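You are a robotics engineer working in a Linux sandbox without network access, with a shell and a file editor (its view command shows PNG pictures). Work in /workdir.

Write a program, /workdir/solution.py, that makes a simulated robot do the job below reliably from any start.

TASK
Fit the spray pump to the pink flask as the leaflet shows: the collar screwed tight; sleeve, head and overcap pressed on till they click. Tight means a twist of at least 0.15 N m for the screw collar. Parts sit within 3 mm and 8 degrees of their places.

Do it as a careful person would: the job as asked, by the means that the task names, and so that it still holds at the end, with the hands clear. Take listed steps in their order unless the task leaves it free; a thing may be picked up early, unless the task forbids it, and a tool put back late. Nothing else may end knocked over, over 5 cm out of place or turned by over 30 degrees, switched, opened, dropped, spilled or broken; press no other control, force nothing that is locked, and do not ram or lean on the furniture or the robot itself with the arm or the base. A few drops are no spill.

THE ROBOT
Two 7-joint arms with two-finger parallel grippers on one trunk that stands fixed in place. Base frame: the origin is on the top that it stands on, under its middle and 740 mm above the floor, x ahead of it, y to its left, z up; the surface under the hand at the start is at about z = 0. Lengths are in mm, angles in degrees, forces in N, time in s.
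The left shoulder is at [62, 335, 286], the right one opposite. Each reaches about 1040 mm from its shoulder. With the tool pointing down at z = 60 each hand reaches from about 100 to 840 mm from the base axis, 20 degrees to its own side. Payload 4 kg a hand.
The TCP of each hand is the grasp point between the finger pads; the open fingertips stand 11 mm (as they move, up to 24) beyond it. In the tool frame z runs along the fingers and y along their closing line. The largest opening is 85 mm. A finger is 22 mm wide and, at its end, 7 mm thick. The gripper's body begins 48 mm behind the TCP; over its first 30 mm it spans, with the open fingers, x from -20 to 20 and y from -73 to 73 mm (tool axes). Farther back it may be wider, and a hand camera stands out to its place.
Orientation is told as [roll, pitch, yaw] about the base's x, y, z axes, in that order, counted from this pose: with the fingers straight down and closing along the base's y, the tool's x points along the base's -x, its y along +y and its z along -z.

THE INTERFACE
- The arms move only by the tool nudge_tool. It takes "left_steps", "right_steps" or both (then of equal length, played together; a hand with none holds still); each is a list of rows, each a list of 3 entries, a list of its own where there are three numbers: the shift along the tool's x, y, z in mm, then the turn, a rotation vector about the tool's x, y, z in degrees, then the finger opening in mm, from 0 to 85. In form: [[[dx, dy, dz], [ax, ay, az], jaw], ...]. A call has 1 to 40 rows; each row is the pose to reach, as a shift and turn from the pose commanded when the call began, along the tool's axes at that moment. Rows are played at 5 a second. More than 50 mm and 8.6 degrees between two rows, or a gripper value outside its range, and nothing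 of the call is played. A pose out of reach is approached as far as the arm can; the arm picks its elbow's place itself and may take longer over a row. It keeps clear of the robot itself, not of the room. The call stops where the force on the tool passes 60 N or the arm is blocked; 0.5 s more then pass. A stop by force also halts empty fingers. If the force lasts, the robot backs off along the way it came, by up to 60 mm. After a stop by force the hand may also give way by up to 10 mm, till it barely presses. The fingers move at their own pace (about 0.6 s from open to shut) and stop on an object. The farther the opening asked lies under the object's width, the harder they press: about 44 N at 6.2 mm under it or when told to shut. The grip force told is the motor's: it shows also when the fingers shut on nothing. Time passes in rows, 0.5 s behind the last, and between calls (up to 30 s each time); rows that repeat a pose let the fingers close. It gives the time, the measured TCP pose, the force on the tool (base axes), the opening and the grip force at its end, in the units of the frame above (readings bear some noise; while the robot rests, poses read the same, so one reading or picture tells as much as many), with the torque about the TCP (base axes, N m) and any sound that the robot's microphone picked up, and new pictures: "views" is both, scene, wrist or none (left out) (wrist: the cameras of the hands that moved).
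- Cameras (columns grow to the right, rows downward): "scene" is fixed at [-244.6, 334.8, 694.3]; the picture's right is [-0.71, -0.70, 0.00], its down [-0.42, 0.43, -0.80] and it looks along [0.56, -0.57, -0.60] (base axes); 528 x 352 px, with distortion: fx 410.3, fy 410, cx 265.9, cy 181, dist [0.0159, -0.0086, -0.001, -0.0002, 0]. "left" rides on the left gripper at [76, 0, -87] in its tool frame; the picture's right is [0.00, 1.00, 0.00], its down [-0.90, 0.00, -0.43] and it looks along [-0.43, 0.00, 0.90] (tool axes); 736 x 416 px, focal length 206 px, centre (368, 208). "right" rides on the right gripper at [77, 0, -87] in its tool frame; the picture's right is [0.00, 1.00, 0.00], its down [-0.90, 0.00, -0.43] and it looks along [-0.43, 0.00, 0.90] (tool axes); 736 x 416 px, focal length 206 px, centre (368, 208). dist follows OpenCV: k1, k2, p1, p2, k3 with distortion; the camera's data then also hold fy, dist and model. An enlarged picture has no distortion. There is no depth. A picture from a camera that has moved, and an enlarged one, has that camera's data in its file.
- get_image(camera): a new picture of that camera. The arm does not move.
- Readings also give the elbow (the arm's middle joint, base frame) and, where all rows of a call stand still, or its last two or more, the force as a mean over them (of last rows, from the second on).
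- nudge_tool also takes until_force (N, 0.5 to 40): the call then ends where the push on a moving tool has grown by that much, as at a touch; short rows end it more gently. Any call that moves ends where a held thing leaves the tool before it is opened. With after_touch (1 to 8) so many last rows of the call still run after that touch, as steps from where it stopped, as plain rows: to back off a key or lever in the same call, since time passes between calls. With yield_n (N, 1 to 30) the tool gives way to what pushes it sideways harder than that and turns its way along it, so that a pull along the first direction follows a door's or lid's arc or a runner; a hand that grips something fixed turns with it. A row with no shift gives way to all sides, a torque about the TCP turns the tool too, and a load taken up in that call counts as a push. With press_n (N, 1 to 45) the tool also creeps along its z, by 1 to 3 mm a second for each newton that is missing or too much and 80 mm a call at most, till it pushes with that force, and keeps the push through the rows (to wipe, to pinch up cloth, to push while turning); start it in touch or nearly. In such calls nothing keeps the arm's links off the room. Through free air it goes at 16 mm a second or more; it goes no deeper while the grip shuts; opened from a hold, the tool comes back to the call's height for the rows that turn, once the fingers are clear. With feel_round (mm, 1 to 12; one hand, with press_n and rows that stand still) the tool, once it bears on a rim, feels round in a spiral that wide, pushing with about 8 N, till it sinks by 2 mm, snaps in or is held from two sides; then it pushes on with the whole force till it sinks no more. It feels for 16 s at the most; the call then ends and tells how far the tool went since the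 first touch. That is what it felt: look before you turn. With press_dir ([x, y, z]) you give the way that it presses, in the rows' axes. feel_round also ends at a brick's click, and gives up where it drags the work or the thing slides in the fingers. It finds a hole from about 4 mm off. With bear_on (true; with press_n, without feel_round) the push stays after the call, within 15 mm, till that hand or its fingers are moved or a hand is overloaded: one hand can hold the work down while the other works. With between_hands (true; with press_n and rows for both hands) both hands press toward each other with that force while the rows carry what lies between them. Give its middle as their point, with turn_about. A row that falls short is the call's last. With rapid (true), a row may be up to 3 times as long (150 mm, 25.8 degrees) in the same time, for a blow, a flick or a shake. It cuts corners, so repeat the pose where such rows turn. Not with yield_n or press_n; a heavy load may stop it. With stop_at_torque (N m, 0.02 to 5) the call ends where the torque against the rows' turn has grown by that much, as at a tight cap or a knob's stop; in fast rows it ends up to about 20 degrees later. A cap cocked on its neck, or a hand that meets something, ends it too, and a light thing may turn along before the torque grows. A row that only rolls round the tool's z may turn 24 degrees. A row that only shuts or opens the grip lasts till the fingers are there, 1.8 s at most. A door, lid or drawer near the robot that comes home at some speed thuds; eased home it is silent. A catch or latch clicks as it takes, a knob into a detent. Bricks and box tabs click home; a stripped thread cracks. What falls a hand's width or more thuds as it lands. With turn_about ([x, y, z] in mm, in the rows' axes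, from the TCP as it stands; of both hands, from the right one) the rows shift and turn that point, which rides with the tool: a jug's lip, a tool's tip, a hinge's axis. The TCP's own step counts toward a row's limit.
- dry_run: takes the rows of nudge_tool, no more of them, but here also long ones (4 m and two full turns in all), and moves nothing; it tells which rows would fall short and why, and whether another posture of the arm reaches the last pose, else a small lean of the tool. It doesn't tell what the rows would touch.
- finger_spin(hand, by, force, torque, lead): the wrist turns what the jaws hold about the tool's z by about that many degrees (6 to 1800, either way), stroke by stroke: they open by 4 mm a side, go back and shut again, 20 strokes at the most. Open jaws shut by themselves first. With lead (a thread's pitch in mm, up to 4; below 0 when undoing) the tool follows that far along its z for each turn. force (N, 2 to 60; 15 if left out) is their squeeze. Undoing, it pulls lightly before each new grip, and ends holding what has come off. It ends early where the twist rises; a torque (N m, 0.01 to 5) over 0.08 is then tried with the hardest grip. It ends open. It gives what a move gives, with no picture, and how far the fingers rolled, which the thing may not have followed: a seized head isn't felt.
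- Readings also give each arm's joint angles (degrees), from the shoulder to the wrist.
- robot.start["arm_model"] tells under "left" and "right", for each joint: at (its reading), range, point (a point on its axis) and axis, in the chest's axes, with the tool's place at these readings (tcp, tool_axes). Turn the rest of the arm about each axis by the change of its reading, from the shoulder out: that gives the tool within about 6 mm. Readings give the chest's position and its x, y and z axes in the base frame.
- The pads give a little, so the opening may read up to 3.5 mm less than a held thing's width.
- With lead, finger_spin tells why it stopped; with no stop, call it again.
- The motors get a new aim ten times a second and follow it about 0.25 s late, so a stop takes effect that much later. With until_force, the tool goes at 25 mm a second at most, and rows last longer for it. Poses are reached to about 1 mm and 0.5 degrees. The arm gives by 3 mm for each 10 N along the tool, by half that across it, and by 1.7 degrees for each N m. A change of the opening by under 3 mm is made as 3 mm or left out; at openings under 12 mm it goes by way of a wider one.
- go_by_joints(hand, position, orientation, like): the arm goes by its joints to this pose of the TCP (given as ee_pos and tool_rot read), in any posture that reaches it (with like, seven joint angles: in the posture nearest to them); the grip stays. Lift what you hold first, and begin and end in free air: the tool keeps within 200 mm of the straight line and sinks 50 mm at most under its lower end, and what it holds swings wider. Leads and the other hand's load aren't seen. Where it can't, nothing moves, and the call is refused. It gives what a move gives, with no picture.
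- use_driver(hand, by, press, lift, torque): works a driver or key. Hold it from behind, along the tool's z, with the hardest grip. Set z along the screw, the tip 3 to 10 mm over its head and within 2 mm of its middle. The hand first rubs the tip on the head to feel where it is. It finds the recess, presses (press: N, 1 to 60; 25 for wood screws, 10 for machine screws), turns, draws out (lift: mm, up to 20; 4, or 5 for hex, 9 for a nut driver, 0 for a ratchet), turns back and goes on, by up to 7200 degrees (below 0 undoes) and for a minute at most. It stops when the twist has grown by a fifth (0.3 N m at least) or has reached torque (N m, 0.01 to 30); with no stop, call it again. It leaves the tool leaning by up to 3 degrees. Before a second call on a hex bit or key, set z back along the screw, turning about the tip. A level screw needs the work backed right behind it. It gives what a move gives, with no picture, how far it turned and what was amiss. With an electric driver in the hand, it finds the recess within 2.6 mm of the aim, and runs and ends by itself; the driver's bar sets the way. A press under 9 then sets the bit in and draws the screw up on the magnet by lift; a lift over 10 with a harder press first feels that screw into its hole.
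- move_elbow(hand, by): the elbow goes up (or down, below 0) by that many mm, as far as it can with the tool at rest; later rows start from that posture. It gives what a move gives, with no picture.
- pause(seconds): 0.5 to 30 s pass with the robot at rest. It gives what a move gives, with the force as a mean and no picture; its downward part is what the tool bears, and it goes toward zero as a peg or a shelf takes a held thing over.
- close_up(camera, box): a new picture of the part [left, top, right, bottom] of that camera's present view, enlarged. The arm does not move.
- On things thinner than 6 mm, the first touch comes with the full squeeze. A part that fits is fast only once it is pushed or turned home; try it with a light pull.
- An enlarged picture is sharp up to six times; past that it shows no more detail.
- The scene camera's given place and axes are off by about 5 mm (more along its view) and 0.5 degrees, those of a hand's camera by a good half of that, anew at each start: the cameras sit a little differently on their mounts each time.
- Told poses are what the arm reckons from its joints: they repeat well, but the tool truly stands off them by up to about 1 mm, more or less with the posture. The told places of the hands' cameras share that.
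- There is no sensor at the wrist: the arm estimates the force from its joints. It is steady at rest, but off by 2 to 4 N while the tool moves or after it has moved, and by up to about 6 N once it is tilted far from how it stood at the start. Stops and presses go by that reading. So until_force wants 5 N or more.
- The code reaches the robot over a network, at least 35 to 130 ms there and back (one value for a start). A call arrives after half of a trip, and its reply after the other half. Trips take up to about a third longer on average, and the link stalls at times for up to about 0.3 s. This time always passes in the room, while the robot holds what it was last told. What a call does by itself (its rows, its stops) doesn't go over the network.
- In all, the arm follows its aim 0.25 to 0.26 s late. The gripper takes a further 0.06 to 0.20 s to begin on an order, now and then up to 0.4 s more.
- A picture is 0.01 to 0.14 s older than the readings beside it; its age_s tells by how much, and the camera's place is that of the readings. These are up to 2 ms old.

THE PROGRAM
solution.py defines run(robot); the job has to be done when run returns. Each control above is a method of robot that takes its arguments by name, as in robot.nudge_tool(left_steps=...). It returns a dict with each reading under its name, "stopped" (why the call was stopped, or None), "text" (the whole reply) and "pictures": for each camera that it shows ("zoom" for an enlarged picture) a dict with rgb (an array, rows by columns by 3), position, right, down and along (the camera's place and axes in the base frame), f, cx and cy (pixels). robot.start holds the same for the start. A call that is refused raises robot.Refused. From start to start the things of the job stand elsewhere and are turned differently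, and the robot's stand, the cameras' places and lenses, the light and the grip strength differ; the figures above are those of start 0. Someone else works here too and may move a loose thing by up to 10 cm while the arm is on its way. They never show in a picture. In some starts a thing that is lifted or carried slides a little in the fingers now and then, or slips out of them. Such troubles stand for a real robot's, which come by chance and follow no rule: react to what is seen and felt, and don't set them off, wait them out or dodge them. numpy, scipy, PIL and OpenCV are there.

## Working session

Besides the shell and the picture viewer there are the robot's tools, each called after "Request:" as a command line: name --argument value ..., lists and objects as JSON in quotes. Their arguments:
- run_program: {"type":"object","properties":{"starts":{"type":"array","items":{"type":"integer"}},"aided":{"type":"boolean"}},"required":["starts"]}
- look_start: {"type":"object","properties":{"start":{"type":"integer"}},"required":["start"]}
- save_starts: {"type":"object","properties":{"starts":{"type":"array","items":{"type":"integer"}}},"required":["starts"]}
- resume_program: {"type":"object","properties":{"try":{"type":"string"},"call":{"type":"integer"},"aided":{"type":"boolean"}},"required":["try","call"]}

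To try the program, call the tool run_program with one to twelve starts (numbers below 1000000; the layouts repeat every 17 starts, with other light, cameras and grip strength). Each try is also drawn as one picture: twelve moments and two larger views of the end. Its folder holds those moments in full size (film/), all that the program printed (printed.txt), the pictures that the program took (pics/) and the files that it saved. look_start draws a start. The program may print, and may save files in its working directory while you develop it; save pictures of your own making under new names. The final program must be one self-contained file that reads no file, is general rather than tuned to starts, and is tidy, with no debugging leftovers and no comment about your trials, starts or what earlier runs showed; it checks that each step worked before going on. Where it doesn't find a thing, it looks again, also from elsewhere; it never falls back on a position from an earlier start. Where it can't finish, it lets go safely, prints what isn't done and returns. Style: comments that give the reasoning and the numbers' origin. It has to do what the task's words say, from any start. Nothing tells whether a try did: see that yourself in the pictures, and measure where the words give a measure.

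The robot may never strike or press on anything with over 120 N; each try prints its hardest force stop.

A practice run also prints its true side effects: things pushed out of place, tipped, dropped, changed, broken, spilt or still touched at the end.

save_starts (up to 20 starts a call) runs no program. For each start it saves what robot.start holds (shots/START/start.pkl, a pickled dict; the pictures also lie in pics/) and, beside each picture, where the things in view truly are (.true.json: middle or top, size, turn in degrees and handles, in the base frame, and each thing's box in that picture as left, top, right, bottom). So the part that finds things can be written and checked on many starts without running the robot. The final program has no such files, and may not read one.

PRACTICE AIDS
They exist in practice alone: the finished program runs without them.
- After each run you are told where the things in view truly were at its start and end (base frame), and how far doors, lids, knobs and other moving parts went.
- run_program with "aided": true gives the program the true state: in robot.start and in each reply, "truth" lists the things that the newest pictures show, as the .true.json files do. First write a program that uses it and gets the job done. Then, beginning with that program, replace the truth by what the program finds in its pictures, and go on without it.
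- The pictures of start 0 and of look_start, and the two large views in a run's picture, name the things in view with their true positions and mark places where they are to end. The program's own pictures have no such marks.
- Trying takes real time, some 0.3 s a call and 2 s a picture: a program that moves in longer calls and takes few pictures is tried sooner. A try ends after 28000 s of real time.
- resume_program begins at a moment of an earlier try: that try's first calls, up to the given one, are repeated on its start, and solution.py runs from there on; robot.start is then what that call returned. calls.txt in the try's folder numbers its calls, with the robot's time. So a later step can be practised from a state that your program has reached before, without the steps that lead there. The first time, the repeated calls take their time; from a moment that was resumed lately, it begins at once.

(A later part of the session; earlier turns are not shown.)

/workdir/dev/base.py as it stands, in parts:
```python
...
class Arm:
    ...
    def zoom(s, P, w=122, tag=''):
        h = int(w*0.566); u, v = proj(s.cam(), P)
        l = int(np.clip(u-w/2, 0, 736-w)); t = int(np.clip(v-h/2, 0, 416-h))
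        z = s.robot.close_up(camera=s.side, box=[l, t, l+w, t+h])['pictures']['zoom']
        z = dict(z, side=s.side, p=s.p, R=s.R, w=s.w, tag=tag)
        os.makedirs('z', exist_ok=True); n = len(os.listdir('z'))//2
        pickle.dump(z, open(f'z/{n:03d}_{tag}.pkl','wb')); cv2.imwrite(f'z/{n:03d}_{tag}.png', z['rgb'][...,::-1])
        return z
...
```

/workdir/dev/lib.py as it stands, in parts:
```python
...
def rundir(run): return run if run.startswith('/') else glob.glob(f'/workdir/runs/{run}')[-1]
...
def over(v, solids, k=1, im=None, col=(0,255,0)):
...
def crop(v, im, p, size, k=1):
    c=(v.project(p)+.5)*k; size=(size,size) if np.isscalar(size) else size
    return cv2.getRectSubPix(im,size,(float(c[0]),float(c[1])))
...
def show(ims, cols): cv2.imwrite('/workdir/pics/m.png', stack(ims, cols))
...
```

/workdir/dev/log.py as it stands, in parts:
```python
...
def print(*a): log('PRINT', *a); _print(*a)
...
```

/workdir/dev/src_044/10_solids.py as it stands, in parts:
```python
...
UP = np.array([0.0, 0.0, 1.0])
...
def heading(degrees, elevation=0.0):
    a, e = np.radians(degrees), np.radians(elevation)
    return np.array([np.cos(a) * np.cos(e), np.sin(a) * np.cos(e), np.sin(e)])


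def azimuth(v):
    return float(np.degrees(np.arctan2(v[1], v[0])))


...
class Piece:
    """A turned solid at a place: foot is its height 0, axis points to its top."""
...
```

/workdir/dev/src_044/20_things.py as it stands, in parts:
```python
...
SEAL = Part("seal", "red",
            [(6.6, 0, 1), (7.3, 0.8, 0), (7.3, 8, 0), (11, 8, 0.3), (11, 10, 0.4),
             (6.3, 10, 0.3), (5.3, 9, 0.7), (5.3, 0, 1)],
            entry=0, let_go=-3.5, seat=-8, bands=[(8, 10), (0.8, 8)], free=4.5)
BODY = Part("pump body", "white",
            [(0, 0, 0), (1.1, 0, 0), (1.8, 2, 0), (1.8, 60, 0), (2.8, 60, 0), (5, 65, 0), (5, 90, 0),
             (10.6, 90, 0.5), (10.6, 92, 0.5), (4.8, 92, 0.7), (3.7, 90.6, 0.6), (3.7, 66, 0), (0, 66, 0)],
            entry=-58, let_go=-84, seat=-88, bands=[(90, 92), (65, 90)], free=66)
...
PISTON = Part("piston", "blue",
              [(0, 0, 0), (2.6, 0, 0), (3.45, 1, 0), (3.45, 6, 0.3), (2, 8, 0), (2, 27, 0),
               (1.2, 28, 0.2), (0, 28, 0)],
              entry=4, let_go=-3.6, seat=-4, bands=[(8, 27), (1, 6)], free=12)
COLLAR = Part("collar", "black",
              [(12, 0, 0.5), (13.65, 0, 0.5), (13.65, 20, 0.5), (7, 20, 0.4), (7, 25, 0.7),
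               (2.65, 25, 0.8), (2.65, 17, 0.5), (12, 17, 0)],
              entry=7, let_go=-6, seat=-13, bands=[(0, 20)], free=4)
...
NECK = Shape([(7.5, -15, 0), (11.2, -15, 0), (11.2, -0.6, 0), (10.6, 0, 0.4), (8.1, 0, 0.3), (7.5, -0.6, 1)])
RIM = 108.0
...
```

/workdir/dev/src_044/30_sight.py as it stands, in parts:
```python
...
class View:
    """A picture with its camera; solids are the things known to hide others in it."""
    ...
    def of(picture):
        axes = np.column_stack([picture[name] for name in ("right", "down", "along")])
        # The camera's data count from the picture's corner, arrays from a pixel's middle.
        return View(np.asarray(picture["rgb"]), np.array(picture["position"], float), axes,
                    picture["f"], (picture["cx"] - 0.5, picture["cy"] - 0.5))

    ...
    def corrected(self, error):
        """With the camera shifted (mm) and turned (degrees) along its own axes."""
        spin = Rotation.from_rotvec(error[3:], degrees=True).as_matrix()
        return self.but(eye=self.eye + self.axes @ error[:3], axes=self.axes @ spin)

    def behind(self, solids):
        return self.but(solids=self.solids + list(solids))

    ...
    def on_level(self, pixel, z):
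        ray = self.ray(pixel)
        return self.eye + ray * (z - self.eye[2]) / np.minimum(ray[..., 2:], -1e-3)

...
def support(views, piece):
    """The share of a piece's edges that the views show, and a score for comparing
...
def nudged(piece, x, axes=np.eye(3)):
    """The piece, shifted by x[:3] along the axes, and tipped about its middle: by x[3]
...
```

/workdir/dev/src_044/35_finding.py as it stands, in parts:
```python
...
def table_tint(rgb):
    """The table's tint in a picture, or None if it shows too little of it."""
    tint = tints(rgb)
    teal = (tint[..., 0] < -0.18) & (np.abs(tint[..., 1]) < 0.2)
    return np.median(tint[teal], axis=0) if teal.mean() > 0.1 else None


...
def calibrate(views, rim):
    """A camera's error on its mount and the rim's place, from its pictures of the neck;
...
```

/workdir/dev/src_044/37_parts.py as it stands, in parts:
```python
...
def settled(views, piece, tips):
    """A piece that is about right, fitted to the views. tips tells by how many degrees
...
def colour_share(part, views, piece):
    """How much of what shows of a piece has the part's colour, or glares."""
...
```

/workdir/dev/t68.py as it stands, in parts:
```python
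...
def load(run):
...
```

```bash
cd /workdir; cat runs/044_start100/printed.txt; grep -n -v -E "nudge_tool|dry_run|close_up" runs/044_start100/calls.txt | tail -20; ls runs/044_start100/pics/*zoom.png | wc -l; ls runs/044_start100/film
```

```text
Trying again, as 2932.2624751491294 is not a number from -1800 to 1800.
Trying again, as 2889.6305592587178 is not a number from -1800 to 1800.
Trying again, as 2928.65484722845 is not a number from -1800 to 1800.
Trying again, as 2937.764577670769 is not a number from -1800 to 1800.
Trying again, as the collar does not go on.
Trying again, as 2521.7277302579796 is not a number from -1800 to 1800.
Stopped, as the collar does not go home. Not fitted: collar, sleeve, head, overcap.
3:3 10.9 s go_by_joints
4:4 18.3 s go_by_joints
174
00_0s.png
01_51s.png
02_111s.png
03_168s.png
04_265s.png
05_367s.png
06_562s.png
07_781s.png
08_966s.png
09_1131s.png
10_1397s.png
11_1593s.png
```

View /workdir/runs/044_start100/film.png

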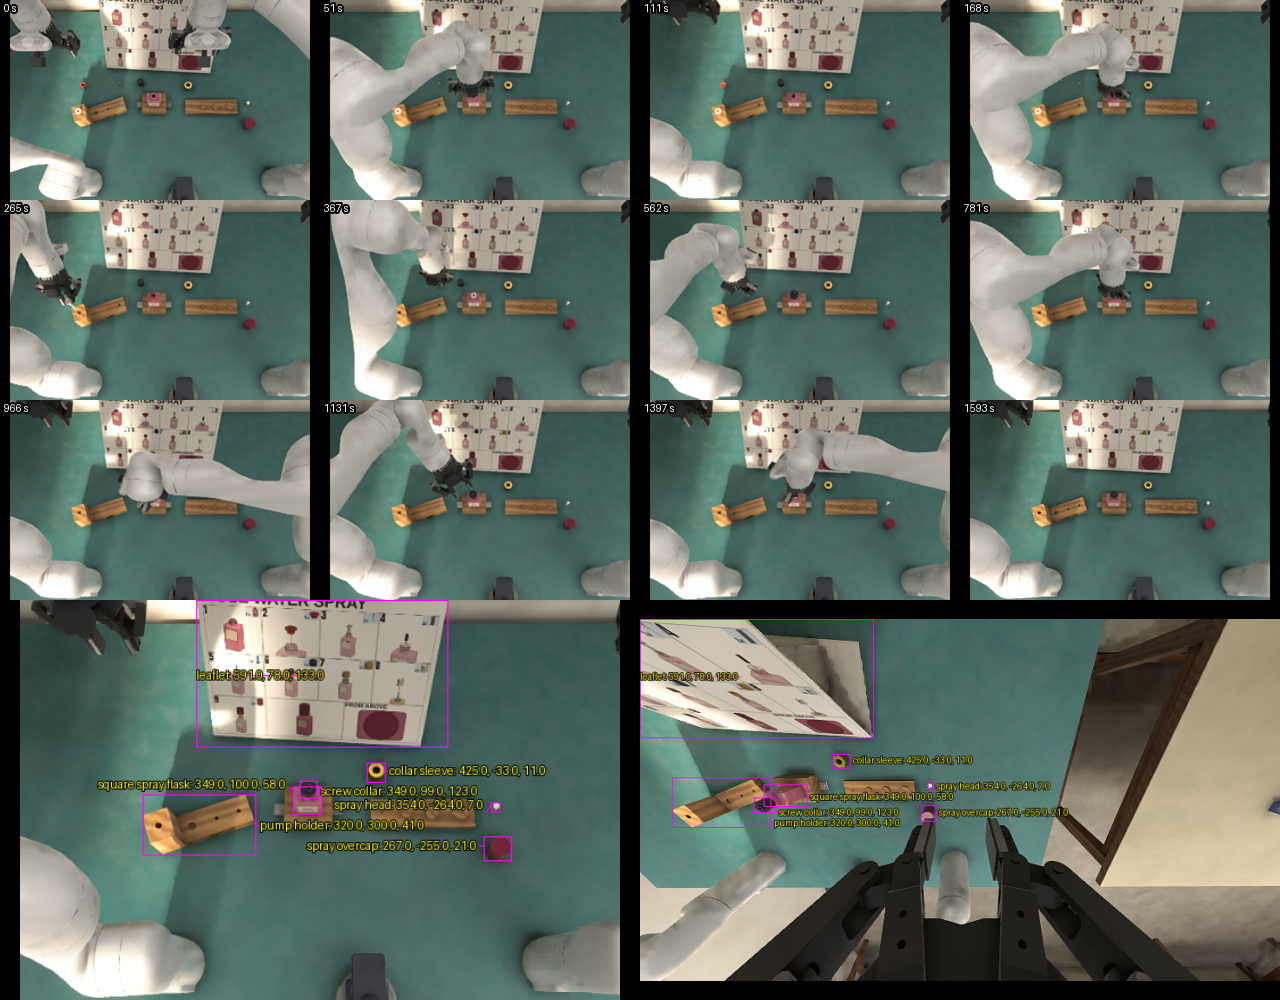

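```bash
cd /workdir; cat > dev/sheet.py <<'E'
import sys, glob
from PIL import Image, ImageDraw
run,a,b=sys.argv[1],float(sys.argv[2]),float(sys.argv[3]); cols=int(sys.argv[4]) if len(sys.argv)>4 else 5
d=glob.glob(f'/workdir/runs/{run}')[-1]
fs=sorted(glob.glob(d+'/pics/*zoom.png'),key=lambda f:int(f.split('/')[-1].split('_')[0]))
calls=[(int(l.split()[0]),float(l.split()[1])) for l in open(d+'/calls.txt') if 'close_up' in l]
sel=[(c,t,f) for (c,t),f in zip(calls,fs) if a<=t<=b]
w=1500//cols; h=w*416//600
W=Image.new('RGB',(w*cols,h*((len(sel)+cols-1)//cols)))
for i,(c,t,f) in enumerate(sel):
    im=Image.open(f).convert('RGB'); im=im.crop((68,0,668,416)).resize((w,h)).point(lambda v:int(255*(v/255)**.75)); ImageDraw.Draw(im).text((3,3),f'{t:.0f}s c{c} '+f.split('/')[-1][:-9],fill=(255,255,0)); W.paste(im,(i%cols*w,i//cols*h))
W.save('/workdir/pics/m.png'); print(len(sel))
E
python3 dev/sheet.py 044_start100 420 720
```

```text
32
```

View /workdir/pics/m.png

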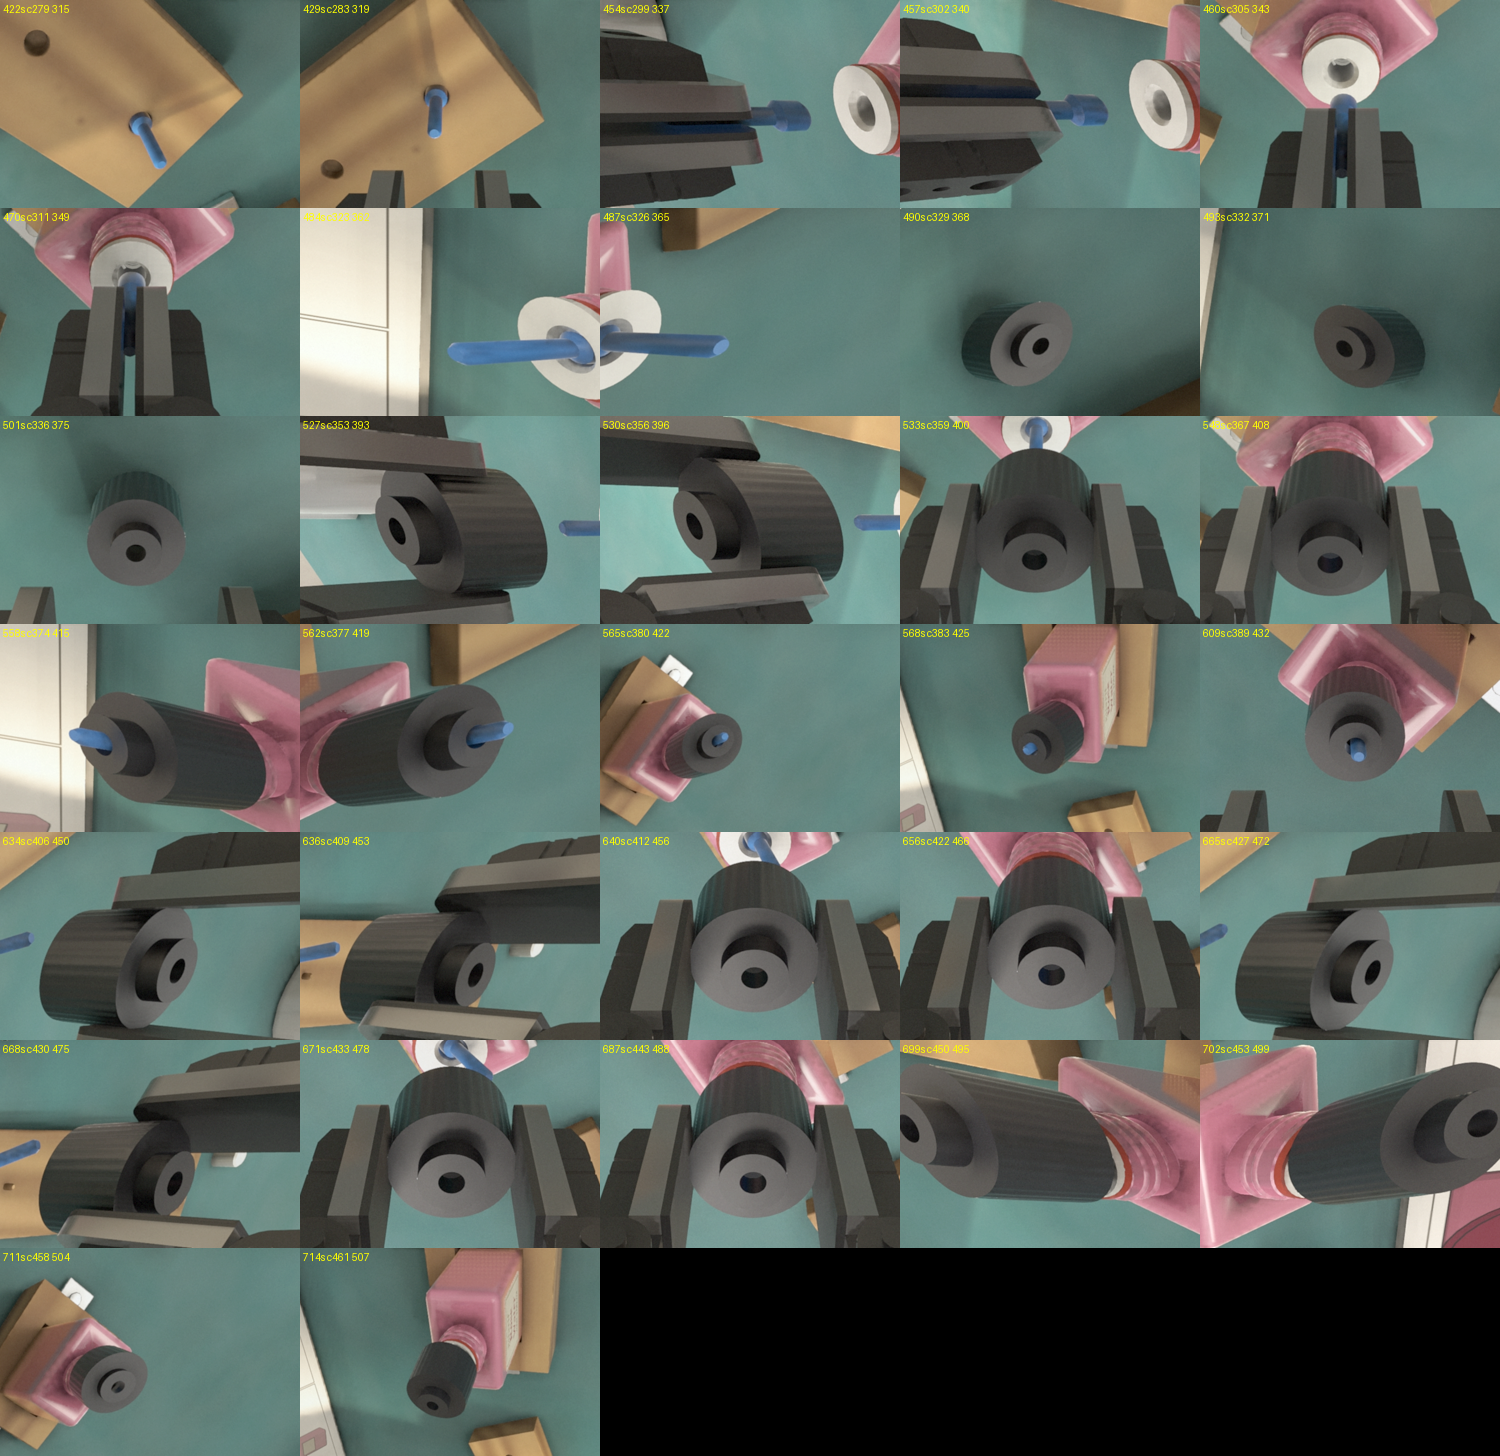

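```bash
cd /workdir/dev; cat > rp.py <<'E'
from lib import *
from PIL import Image
def pics(run):
    d=rundir(run); fs=sorted(glob.glob(d+'/pics/*zoom.png'),key=lambda f:int(f.split('/')[-1].split('_')[0]))
    calls=[(int(l.split()[0]),float(l.split()[1])) for l in open(d+'/calls.txt') if 'close_up' in l]
    out={}; last=None
    for (c,t),f in zip(calls,fs):
        j=json.load(open(f[:-3]+'json')); j['rgb']=np.array(Image.open(f).convert('RGB')); v=View.of(j); tt=table_tint(v.rgb); last=v.table=tt if tt is not None else last; v.t=t; out[c]=v
    return out
def calib(P,rim):
    V=list(P.values())[4:]; near=[v for v in V if v.t<110 and np.linalg.norm(v.on_level((368,208),RIM)[:2]-rim[:2])<40 and v.focal>450]
    k=int(np.argmax(np.diff([v.t for v in near])))+1
    return [calibrate(near[:k],rim),calibrate(near[k:],rim)],(k,len(near))
E
cat > t70.py <<'E'
from rp import *
P=pics('044_start100'); (cl,cr),n=calib(P,np.array([350,100,RIM])); print(cl,cr,n)
rim=cl[1]
stack=[Piece(NECK,rim)]+[Piece(p.shape,rim+p.seat*UP) for p in (SEAL,BODY,PISTON)]
ims=[]
for cs in ((374,377),(450,453)):
    V=[P[c].corrected(cl[0]).behind(stack) for c in cs]
    pcs=[settled(V,Piece(COLLAR.shape,rim+h*UP),(2,2)) for h in np.arange(COLLAR.seat,COLLAR.entry,3)]
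    for p in pcs: print((p.foot-rim).round(1),round(p.tilt,1),np.round(support(V,p),2),round(colour_share(COLLAR,V,p),2))
    p=max(pcs,key=lambda p:support(V,p)[1])
    ims+=[over(v,[p]) for v in V]
show(ims,2)
E
sed -i 's/^stack=/stk=/; s/behind(stack)/behind(stk)/' t70.py; python3 t70.py; sed -n 64,122p ../src/37_parts.py
```

```text
(array([ 2.09, -2.52, -8.23,  0.03, -0.12, -0.03]), array([349.14,  99.4 , 108.  ])) (array([-0.3 , -1.  , -1.88, -0.5 , -0.09,  0.04]), array([350.29, 100.57, 108.  ])) (6, 12)
[  1.6   1.6 -15.7] 0.7 [  0.23 -24.16] 0.79
[  1.3  -1.  -13.1] 0.8 [  0.22 -28.76] 0.89
[ 1.6 -0.7 -5.5] 0.3 [  0.26 -16.49] 0.82
[ 1.6 -0.7 -5.5] 0.2 [  0.25 -17.41] 0.83
[ 1.8 -0.9 -5.4] 0.9 [  0.25 -19.23] 0.83
[ 0.7  0.7 -2. ] 1.5 [  0.16 -53.06] 0.61
[ 2.2 -0.7  4. ] 0.5 [  0.11 -73.15] 0.45
[  2.8   4.1 -14.1] 0.6 [  0.19 -36.22] 0.71
[  3.5   3.9 -11.4] 0.7 [  0.18 -37.88] 0.74
[  3.7   3.7 -11.2] 1.1 [  0.18 -36.59] 0.74
[ 3.   3.7 -7. ] 1.2 [  0.18 -40.29] 0.75
[ 0.9  4.1 -4.7] 0.2 [  0.13 -57.95] 0.71
[ 3.5  1.  -2.1] 0.6 [  0.1 -74.1] 0.72
[2.2 4.3 1.6] 0.4 [  0.12 -65.63] 0.78
def settled(views, piece, tips):
    """A piece that is about right, fitted to the views. tips tells by how many degrees
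    it may be off: turned about the vertical, and tipped."""
    reach = max(piece.size / 2 * np.radians(max(tips)), 0.5)
    for reaches in ((reach, 0.7 * reach), (0.7, 0.5, 0.4, 0.3)):
        piece, _ = search(views, piece, grid(2, 2, 2, step=0.3))
        piece = nudged(piece, refine(lambda x: [(view, nudged(piece, x)) for view in views],
                                     [2, 2, 2, *tips], reaches=reaches))
    return piece


Answer = namedtuple("Answer", "score support piece")


def recognise(part, views, point, levels):
    """How the part lies near a point, with its lowest spot on one of the levels: the
    best answer, and then the one that has it turned end for end."""
    shape = part.shape
    views = [for_fitting(part, view, point) for view in views]
    coarse = float(np.clip(Piece(shape, point).size / 45, 0.35, 0.9))

    def answer(piece, tips):
        piece = settled(views, piece, tips)
        share, score = support(views, piece)
        # A part that stands or lies flat is likelier than one that leans, and the
        # spring's vague outline is little proof of a lean.
        return Answer(score + (0.3 if part is SPRING else 0.12) * abs(score) * (tips[1] < 1), share, piece), tips

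    def answers(axes, tips):
        tried = []
        for axis in axes:
            piece = Piece(shape, point - shape.middle * axis, axis)
            for drop in np.array(levels) - piece.rings(24)[:, 2].min():
                tried.append(search(views, piece.shifted(drop * UP), grid(18, 18, 0, step=coarse), coarse))
        return [answer(piece, tips) for piece, _ in sorted(tried, key=lambda entry: -entry[1])[:4]]

    found = answers([UP, -UP], (0.02, 0.02))
    if max(entry.support for entry, _ in found) < 0.6:
        found += answers([heading(bearing) for bearing in range(0, 360, 8)], (5, 0.02))
        found += answers([heading(bearing, elevation) for elevation in range(-83, 84, 11)
                          for bearing in np.arange(0, 360, 11 / np.cos(np.radians(elevation)))], (6, 6))
    best, tips = max(found, key=lambda entry: entry[0].score)
    flipped, _ = answer(best.piece.flipped(), tips)
    return sorted([best, flipped], key=lambda entry: -entry.score)


def colour_share(part, views, piece):
    """How much of what shows of a piece has the part's colour, or glares."""
    shape, shares = piece.shape, []
    middles = Shape(np.column_stack([(shape.start + shape.end) / 2 + 0.2 * shape.normal, shape.weight]))
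    points = Piece(middles, piece.foot, piece.axis).rings(24)
    for view in views:
        mask = coloured(view, part.colour) | (view.rgb.min(2) > 225)
        values, inside = sampled(view, mask, points)
        shares += list(values[inside & ~view.behind([piece]).hidden(points)])
    return np.mean(shares) if shares else 0.0


def slid(views, held, axes):
```

View /workdir/pics/m.png

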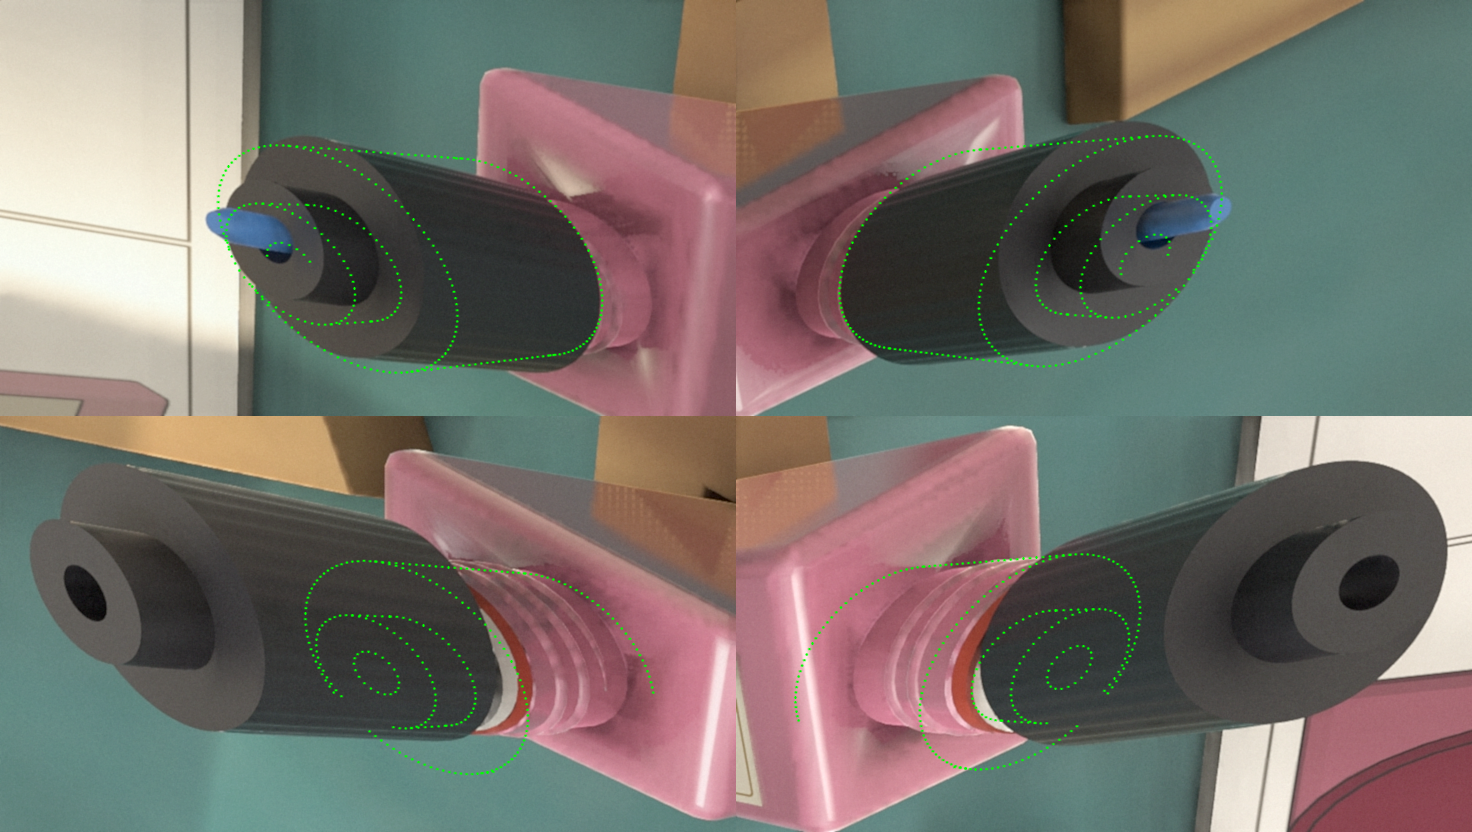

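```bash
cd /workdir/dev; cat > t71.py <<'E'
from rp import *
P=pics('044_start100'); (cl,cr),n=calib(P,np.array([350,100,RIM]))
rim=cl[1]
stk=[Piece(NECK,rim)]+[Piece(p.shape,rim+p.seat*UP) for p in (SEAL,BODY,PISTON)]
ims=[]
for cs in ((374,377),(380,383),(450,453)):
    V=[P[c].corrected(cl[0]).behind(stk) for c in cs]
    pcs=[settled(V,nudged(Piece(COLLAR.shape,rim+h*UP),np.append(0*UP,tip*heading(b)[:2])),(6,6)) for h in (-4,5) for tip in (8,18) for b in range(0,360,45)]
    pcs.sort(key=lambda p:-support(V,p)[1])
    for p in pcs[:4]: print((p.foot-rim).round(1),round(p.tilt,1),round(azimuth(p.axis)),np.round(support(V,p),2),round(colour_share(COLLAR,V,p),2))
    ims+=[over(v,[pcs[0]]) for v in V]
show(ims,2)
E
python3 t71.py; sed -n 355,375p ../runs/044_start100/calls.txt | tr '\n' ';'; grep -h -E "inspect collar|insert.*collar" ../runs/02[89]_*/log.txt | sed -E 's/ +/ /g' | cut -c1-200 | head -50
```

```text
[-0.4  0.9 -5.3] 14.2 -36 [  0.66 137.24] 0.87
[-0.4  0.9 -5.3] 14.5 -36 [  0.65 133.19] 0.88
[-0.4  0.7 -5.4] 13.7 -33 [  0.62 119.91] 0.87
[-0.9 -0.  -5.7] 14.4 -15 [ 0.49 71.36] 0.87
[ 0.   0.6 -5.1] 14.3 -35 [  0.67 130.8 ] 0.74
[ 0.   0.6 -5.1] 14.2 -35 [  0.67 130.61] 0.75
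[ 0.   0.6 -5.1] 14.2 -35 [  0.67 130.58] 0.75
[ 0.8  1.3 -5.4] 13.3 -59 [ 0.5  71.84] 0.77
[ 5.9  2.3 -7.9] 17.6 142 [  0.2  -29.77] 0.74
[ 5.7  2.7 -7.5] 9.2 143 [  0.19 -33.32] 0.78
[ 4.1  0.4 -7.7] 17.4 94 [  0.17 -38.7 ] 0.78
[ 1.4  2.5 -8. ] 7.7 93 [  0.18 -39.18] 0.71
355 529.7 s nudge_tool;356 529.8 s close_up;357 530.0 s dry_run;358 533.2 s nudge_tool;359 533.4 s close_up;360 537.1 s nudge_tool;361 539.5 s nudge_tool;362 541.9 s nudge_tool;363 544.0 s nudge_tool;364 545.2 s nudge_tool;365 546.4 s nudge_tool;366 547.7 s nudge_tool;367 547.8 s close_up;368 550.3 s nudge_tool;369 551.7 s nudge_tool;370 553.6 s nudge_tool;371 555.6 s nudge_tool;372 555.9 s dry_run;373 558.3 s nudge_tool;374 558.4 s close_up;375 558.7 s dry_run; 612 [417] insert right collar ([303.62 -96.66 131.94] t14.5 y40) -> True at[303.5 -96.6 132.3] F[-1. 1.1 1.7] 
 622 [425] inspect collar -> <[299.38 -99.95 102.55] ax[0.01 0. 1. ]> 
 720 [445] inspect collar -> <[ 300.75 -100.32 94.17] ax[0. 0. 1.]> 
 690 [440] insert left collar ([254.91 15.34 123.02] t73.1 y70) -> True at[255.2 16.1 123.2] F[-1.9 -1. 3.7] 
 703 [448] inspect collar -> <[249.9 -0.56 101.34] ax[ 0. -0. 1.]> 
 805 [470] inspect collar -> <[250.14 -0.1 94.67] ax[-0. 0. 1.]> 
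 823 [561] insert right collar ([349.39 -50.61 132.71] t0.5 y40) -> True at[349.9 -50.5 133.1] F[ 0. 0.6 -0.7] 
 832 [569] inspect collar -> <[349.76 -49.05 100.69] ax[0.01 0. 1. ]> 
 930 [591] inspect collar -> <[351.53 -50.71 94.4 ] ax[0. 0.01 1. ]> 
 863 [565] insert left collar ([349.84 48.46 133.01] t0.7 y-40) -> True at[350.3 47.3 136.3] F[-0.3 3.3 13.5] 
 873 [573] inspect collar -> <[351.42 49.67 102.59] ax[-0.01 -0. 1. ]> 
 973 [595] inspect collar -> <[349.85 50.4 95. ] ax[ 0.02 -0.02 1. ]> 
 534 [374] insert right collar ([299.61 0.82 132.6 ] t0.2 y50) -> True at[300.4 2.3 136.3] F[-0.7 -0.9 11.6] 
 544 [382] inspect collar -> <[300.47 1.35 102.4 ] ax[ 0.01 -0. 1. ]> 
 643 [404] inspect collar -> <[301.08 -0.14 94.59] ax[-0. -0. 1.]> 
 556 [380] insert right collar ([303.83 -45.92 132.57] t14.5 y50) -> True at[304.1 -46.1 133.1] F[0.3 0.2 4.8] 
 565 [388] inspect collar -> <[301.93 -52.25 100.25] ax[0. 0.01 1. ]> 
 664 [409] inspect collar -> <[299.83 -50.22 94.16] ax[ 0. -0. 1.]> 
 550 [381] insert left collar ([ 249.05 -100.61 133.2 ] t0.3 y-70) -> True at[ 248.8 -100.4 133.1] F[1.2 1.5 3.7] 
 560 [389] inspect collar -> <[248.77 -99.21 102.13] ax[ 0.01 -0. 1. ]> 
 658 [411] inspect collar -> <[249.63 -99.16 94.63] ax[-0. 0. 1.]> 
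 652 [498] insert right collar ([595.15 -53.87 132.35] t15.0 y30) -> True at[595.6 -53.1 137.5] F[-1.1 0.2 7.7] 
 661 [506] inspect collar -> <[599.75 -50.63 101.69] ax[-0. 0.01 1. ]> 
 754 [528] inspect collar -> <[599.95 -50.14 94.3 ] ax[ 0.01 -0. 1. ]> 
 790 [548] inspect collar -> <[600.26 -50.19 94.17] ax[0. 0. 1.]> 
 600 [436] insert right collar ([354.47 -46.95 132.19] t15.0 y40) -> True at[354.5 -47.3 132.2] F[0.4 1.1 1.2] 
 608 [444] inspect collar -> <[351.37 -49.71 102.76] ax[-0. -0. 1.]> 
 708 [466] inspect collar -> <[350.72 -50.05 95.1 ] ax[ 0. -0. 1.]> 
 534 [365] insert right collar ([351.16 48.83 132.66] t0.2 y50) -> True at[353.1 50.1 136.7] F[ 3. -1.5 15. ] 
 544 [373] inspect collar -> <[349.76 50.02 101.92] ax[-0. 0. 1.]> 
 644 [395] inspect collar -> <[349.68 50.38 94.09] ax[-0. 0. 1.]> 
 479 [357] insert left collar ([350.96 99.4 133.36] t0.5 y-40) -> True at[351.3 99. 134. ] F[-1.7 0.8 3.8] 
 488 [365] inspect collar -> <[350.51 100.13 102.46] ax[0. 0. 1.]> 
 583 [384] inspect collar -> <[350.46 101.15 95.24] ax[0. 0. 1.]> 
 550 [366] insert left collar ([299.12 51.33 133.19] t0.1 y-50) -> True at[299.4 51.1 131.8] F[-0.4 1.6 2.6] 
 560 [374] inspect collar -> <[300.5 51.7 102.24] ax[ 0.01 -0.01 1. ]> 
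 660 [396] inspect collar -> <[300.06 51.14 94.87] ax[-0. 0. 1.]> 
 527 [385] insert right collar ([349.04 -49.51 133.99] t0.6 y40) [ 0. -0. 1.] -> True at[349.1 -50.4 134.4] F[-0.1 -0.6 -2.9] 
 536 [393] inspect collar -> <[349.49 -48.7 103. ] ax[0. 0.01 1. ]> 
 633 [413] inspect collar -> <[351.36 -50.31 94.55] ax[0. 0.01 1. ]> 
 552 [388] insert left collar ([349.29 51.1 133.33] t0.3 y-40) [-0. 0. 1.] -> True at[349.5 50.6 133.9] F[0.6 1.2 2. ] 
 561 [396] inspect collar -> <[351.39 50.95 101.96] ax[ 0. -0. 1.]> 
 660 [418] inspect collar -> <[350.52 49.22 94.95] ax[0. 0. 1.]> 
 716 [499] insert right collar ([303.69 56.47 129.63] t29.7 y60) [-0. 0. 1.] -> True at[303.5 56.8 129.9] F[ 1.9 -0.3 3.9] 
 726 [507] inspect collar -> <[299.59 50.92 102.19] ax[0. 0. 1.]> 
 824 [530] inspect collar -> <[299.67 49.99 94.72] ax[ 0. -0. 1.]> 
 550 [388] insert left collar ([352.4 -3.4 132.81] t0.3 y-50) [-0. -0. 1.] -> True at[353.8 -4.6 138.5] F[-1.1 -1.4 17.2] 
 560 [396] inspect collar -> <[351.72 -0.22 102.11] ax[ 0. -0. 1.]> 
 653 [413] inspect collar -> <[351.2 0.5 94.57] ax[-0.01 -0. 1. ]> 
 522 [362] insert right collar ([299.81 49.75 133.14] t0.1 y60) [0. 0. 1.] -> True at[300. 49.8 133. ] F[ 1.3 -2.1 1. ] 
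```

View /workdir/pics/m.png

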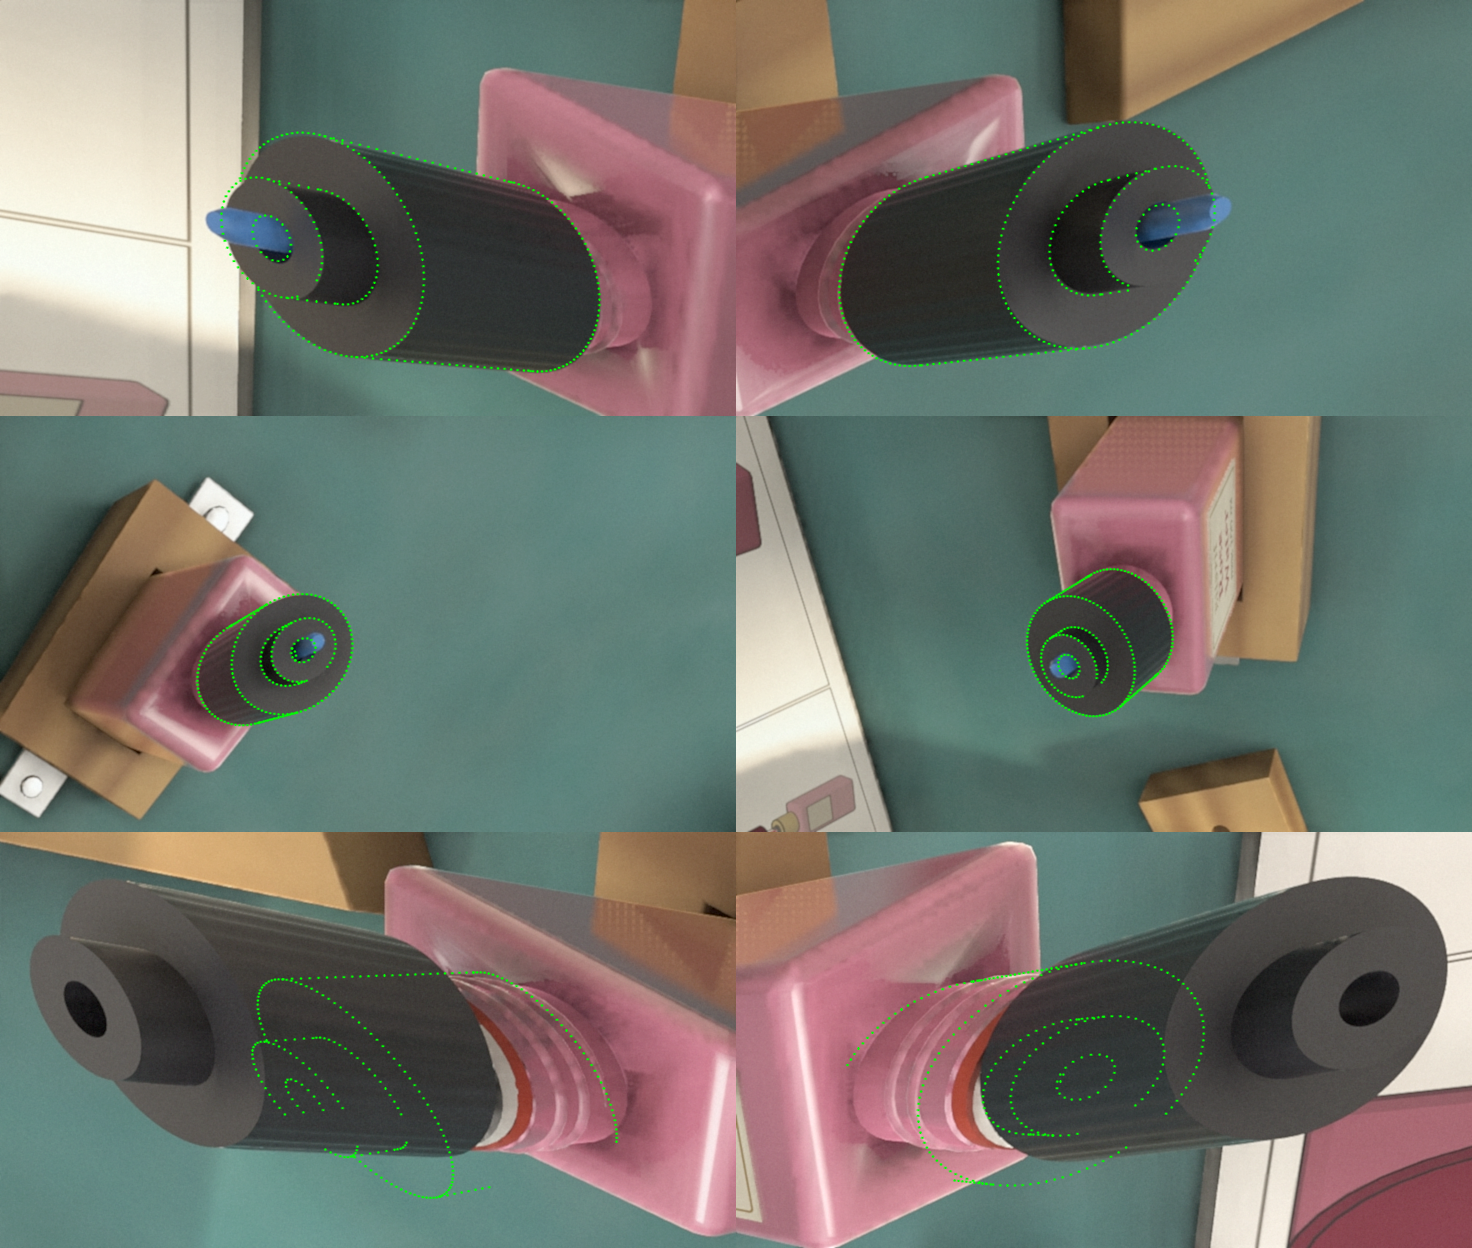

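```bash
cd /workdir; ls dev | tr '\n' ' '; echo; grep -c "no way to carry" runs/02[89]_*/printed.txt runs/03[5-9]_*/printed.txt runs/041*/printed.txt | grep -v ":0"; cat runs/02[89]_*/printed.txt | sort | uniq -c; sed -n 122,182p src/37_parts.py; python3 dev/sheet.py 044_start103 0 2000 10
```

```text
L NOTES.md base.py build.sh cal.pkl calL10.npy drop.py e1.py e10.py e11.py e12.py e13.py e14.py e15.py e16.py e17.py e18.py e19.py e2.py e20.py e21.py e22.py e23.py e24.py e25.py e26.py e27.py e3.py e4.py e5.py e6.py e7.py e8.py e9.py exam.py fitnew.py inject.py lib.py log.py meas.py mont.py new.pkl pist.py pl.pkl rec.pkl refs.pkl rp.py sheet.py sight.pkl slides.py solution_030.py src_029 src_041 src_044 sub.py sum.py sweep.py t1.py t10.py t11.py t12.py t13.py t14.py t15.py t16.py t17.py t18.py t19.py t2.py t20.py t21.py t3.py t30.py t31.py t32.py t33.py t34.py t35.py t36.py t4.py t40.py t41.py t42.py t43.py t44.py t45.py t46.py t47.py t5.py t50.py t51.py t52.py t53.py t54.py t55.out t55.py t56.py t57.py t6.py t60.py t61.py t62.py t63.py t64.py t65.py t66.py t67.py t68.py t69.py t7.py t70.py t71.py t8.py t9.py thin.py truth.py v1.py v2.py v3.py v4.py x1.py x2.py x3.py x62.py xpull.py xsee.py xturn.py 
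runs/028_start35/printed.txt:1
runs/029_start52/printed.txt:1
runs/037_start69/printed.txt:1
runs/038_start8/printed.txt:1
runs/039_start7/printed.txt:1
runs/041_start19/printed.txt:5
runs/041_start28/printed.txt:10
      1 Trying again, as the collar has been moved.
      1 Trying again, as the left hand did not get where it should (the held thing left the tool).
      2 Trying again, as the pump body does not go on.
      1 Trying again, as the pump body has been moved.
      1 Trying again, as the right hand did not get where it should (the held thing left the tool).
      2 Trying again, as there is no way to carry the part.
def slid(views, held, axes):
    """Roughly where a held piece has got to. Between flat pads it can only slide along
    them and tip about their closing line, which is the last of the axes."""
    views, detail = [view.veiled(held.centre) for view in views], held.shape.detail
    # An outline holds good for 2.5 mm each way, so it is drawn anew every 5 mm.
    slides = grid(2.5, 2.5, 1.1, step=max(detail, 0.2)) @ axes.T

    def best(start, *moves):
        tried = []
        for move in itertools.product(*moves):
            piece = nudged(start, np.array(move), axes)
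            total = scores(views[:1], piece, slides, detail) + scores(views[1:], piece, slides, detail, slack=0.5)
            # Most often it sits as it was taken; any other place needs the better proof.
            total -= 0.3 * np.linalg.norm(piece.centre + slides - held.centre, axis=1)
            tipped = angle(piece.axis, held.axis)
            tried.append((total.max() - 0.15 * tipped - 3 * (tipped > 1.5), piece.shifted(slides[np.argmax(total)])))
        return max(tried, key=lambda entry: entry[0])[1]

    rough = best(held, range(-15, 16, 5), range(-10, 11, 5), [0], (0, 5, -5, 12, -12, 21, -21, 32, -32), [0])
    # The pump body, held by its thin flange, also hangs up to 3 degrees askew the other way.
    return best(rough, [0], [0], [0], np.arange(-6, 7, 1.5), range(-3, 4))


def fit_in_hand(views, held, tool, stack):
    """Fits a held part and the pieces under it to the same pictures, so that the
    cameras' errors drop out of the way from the one to the other.

    The first view is the holding hand's own, tool has that hand's axes, and the
    stack ends with the piece that the part goes onto. Gives the held piece, the
    supports of both, and by how much that last piece stands off its place.
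    """
    def showing(view, piece, pieces):
        return view.behind(other for other in pieces if other is not piece)

    offsets = []
    for view in views:
        shifts = grid(4, 4, 0, step=0.25) @ view.axes.T
        total = sum(scores([showing(view, piece, stack + [held])], piece, shifts) for piece in stack)
        offsets.append(shifts[np.argmax(total - 1.5 * (shifts ** 2).sum(1))])
    views = [view.but(eye=view.eye + offsets[0] - offset) for view, offset in zip(views, offsets)]

    axes = tool[:, [2, 0, 1]]
    held = slid(views, held, axes)

    def scene(x):
        piece = nudged(held, x, axes)
        under = [other.shifted(offsets[0] + x[5:8] + [*x[8:10], 0] * np.array(other is stack[-1]))
                 for other in stack]
        pairs = []
        for view, shift in zip(views, x[10:].reshape(-1, 3)):
            view = view.but(eye=view.eye + shift)
            pairs += [(showing(view, each, [piece] + under), each) for each in [piece] + under]
        return pairs

    spread = [2, 2, 0.5, 1.5, 0.5] + [1, 1, 0.7] + [0.2, 0.2] + [0.2] * 3 + [1] * 3 * (len(views) - 1)
    x = refine(scene, spread, reaches=np.minimum([1.2, 0.9, 0.6, 0.4, 0.3, 0.3], 3.5 * held.shape.detail))
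    own, mate = (scene(x)[first::len(stack) + 1] for first in (0, len(stack)))
    shares = [support([view for view, _ in pairs], pairs[0][1])[0] for pairs in (own, mate)]
    return own[0][1], shares, offsets[0] + x[5:8] + [*x[8:10], 0]


126
```

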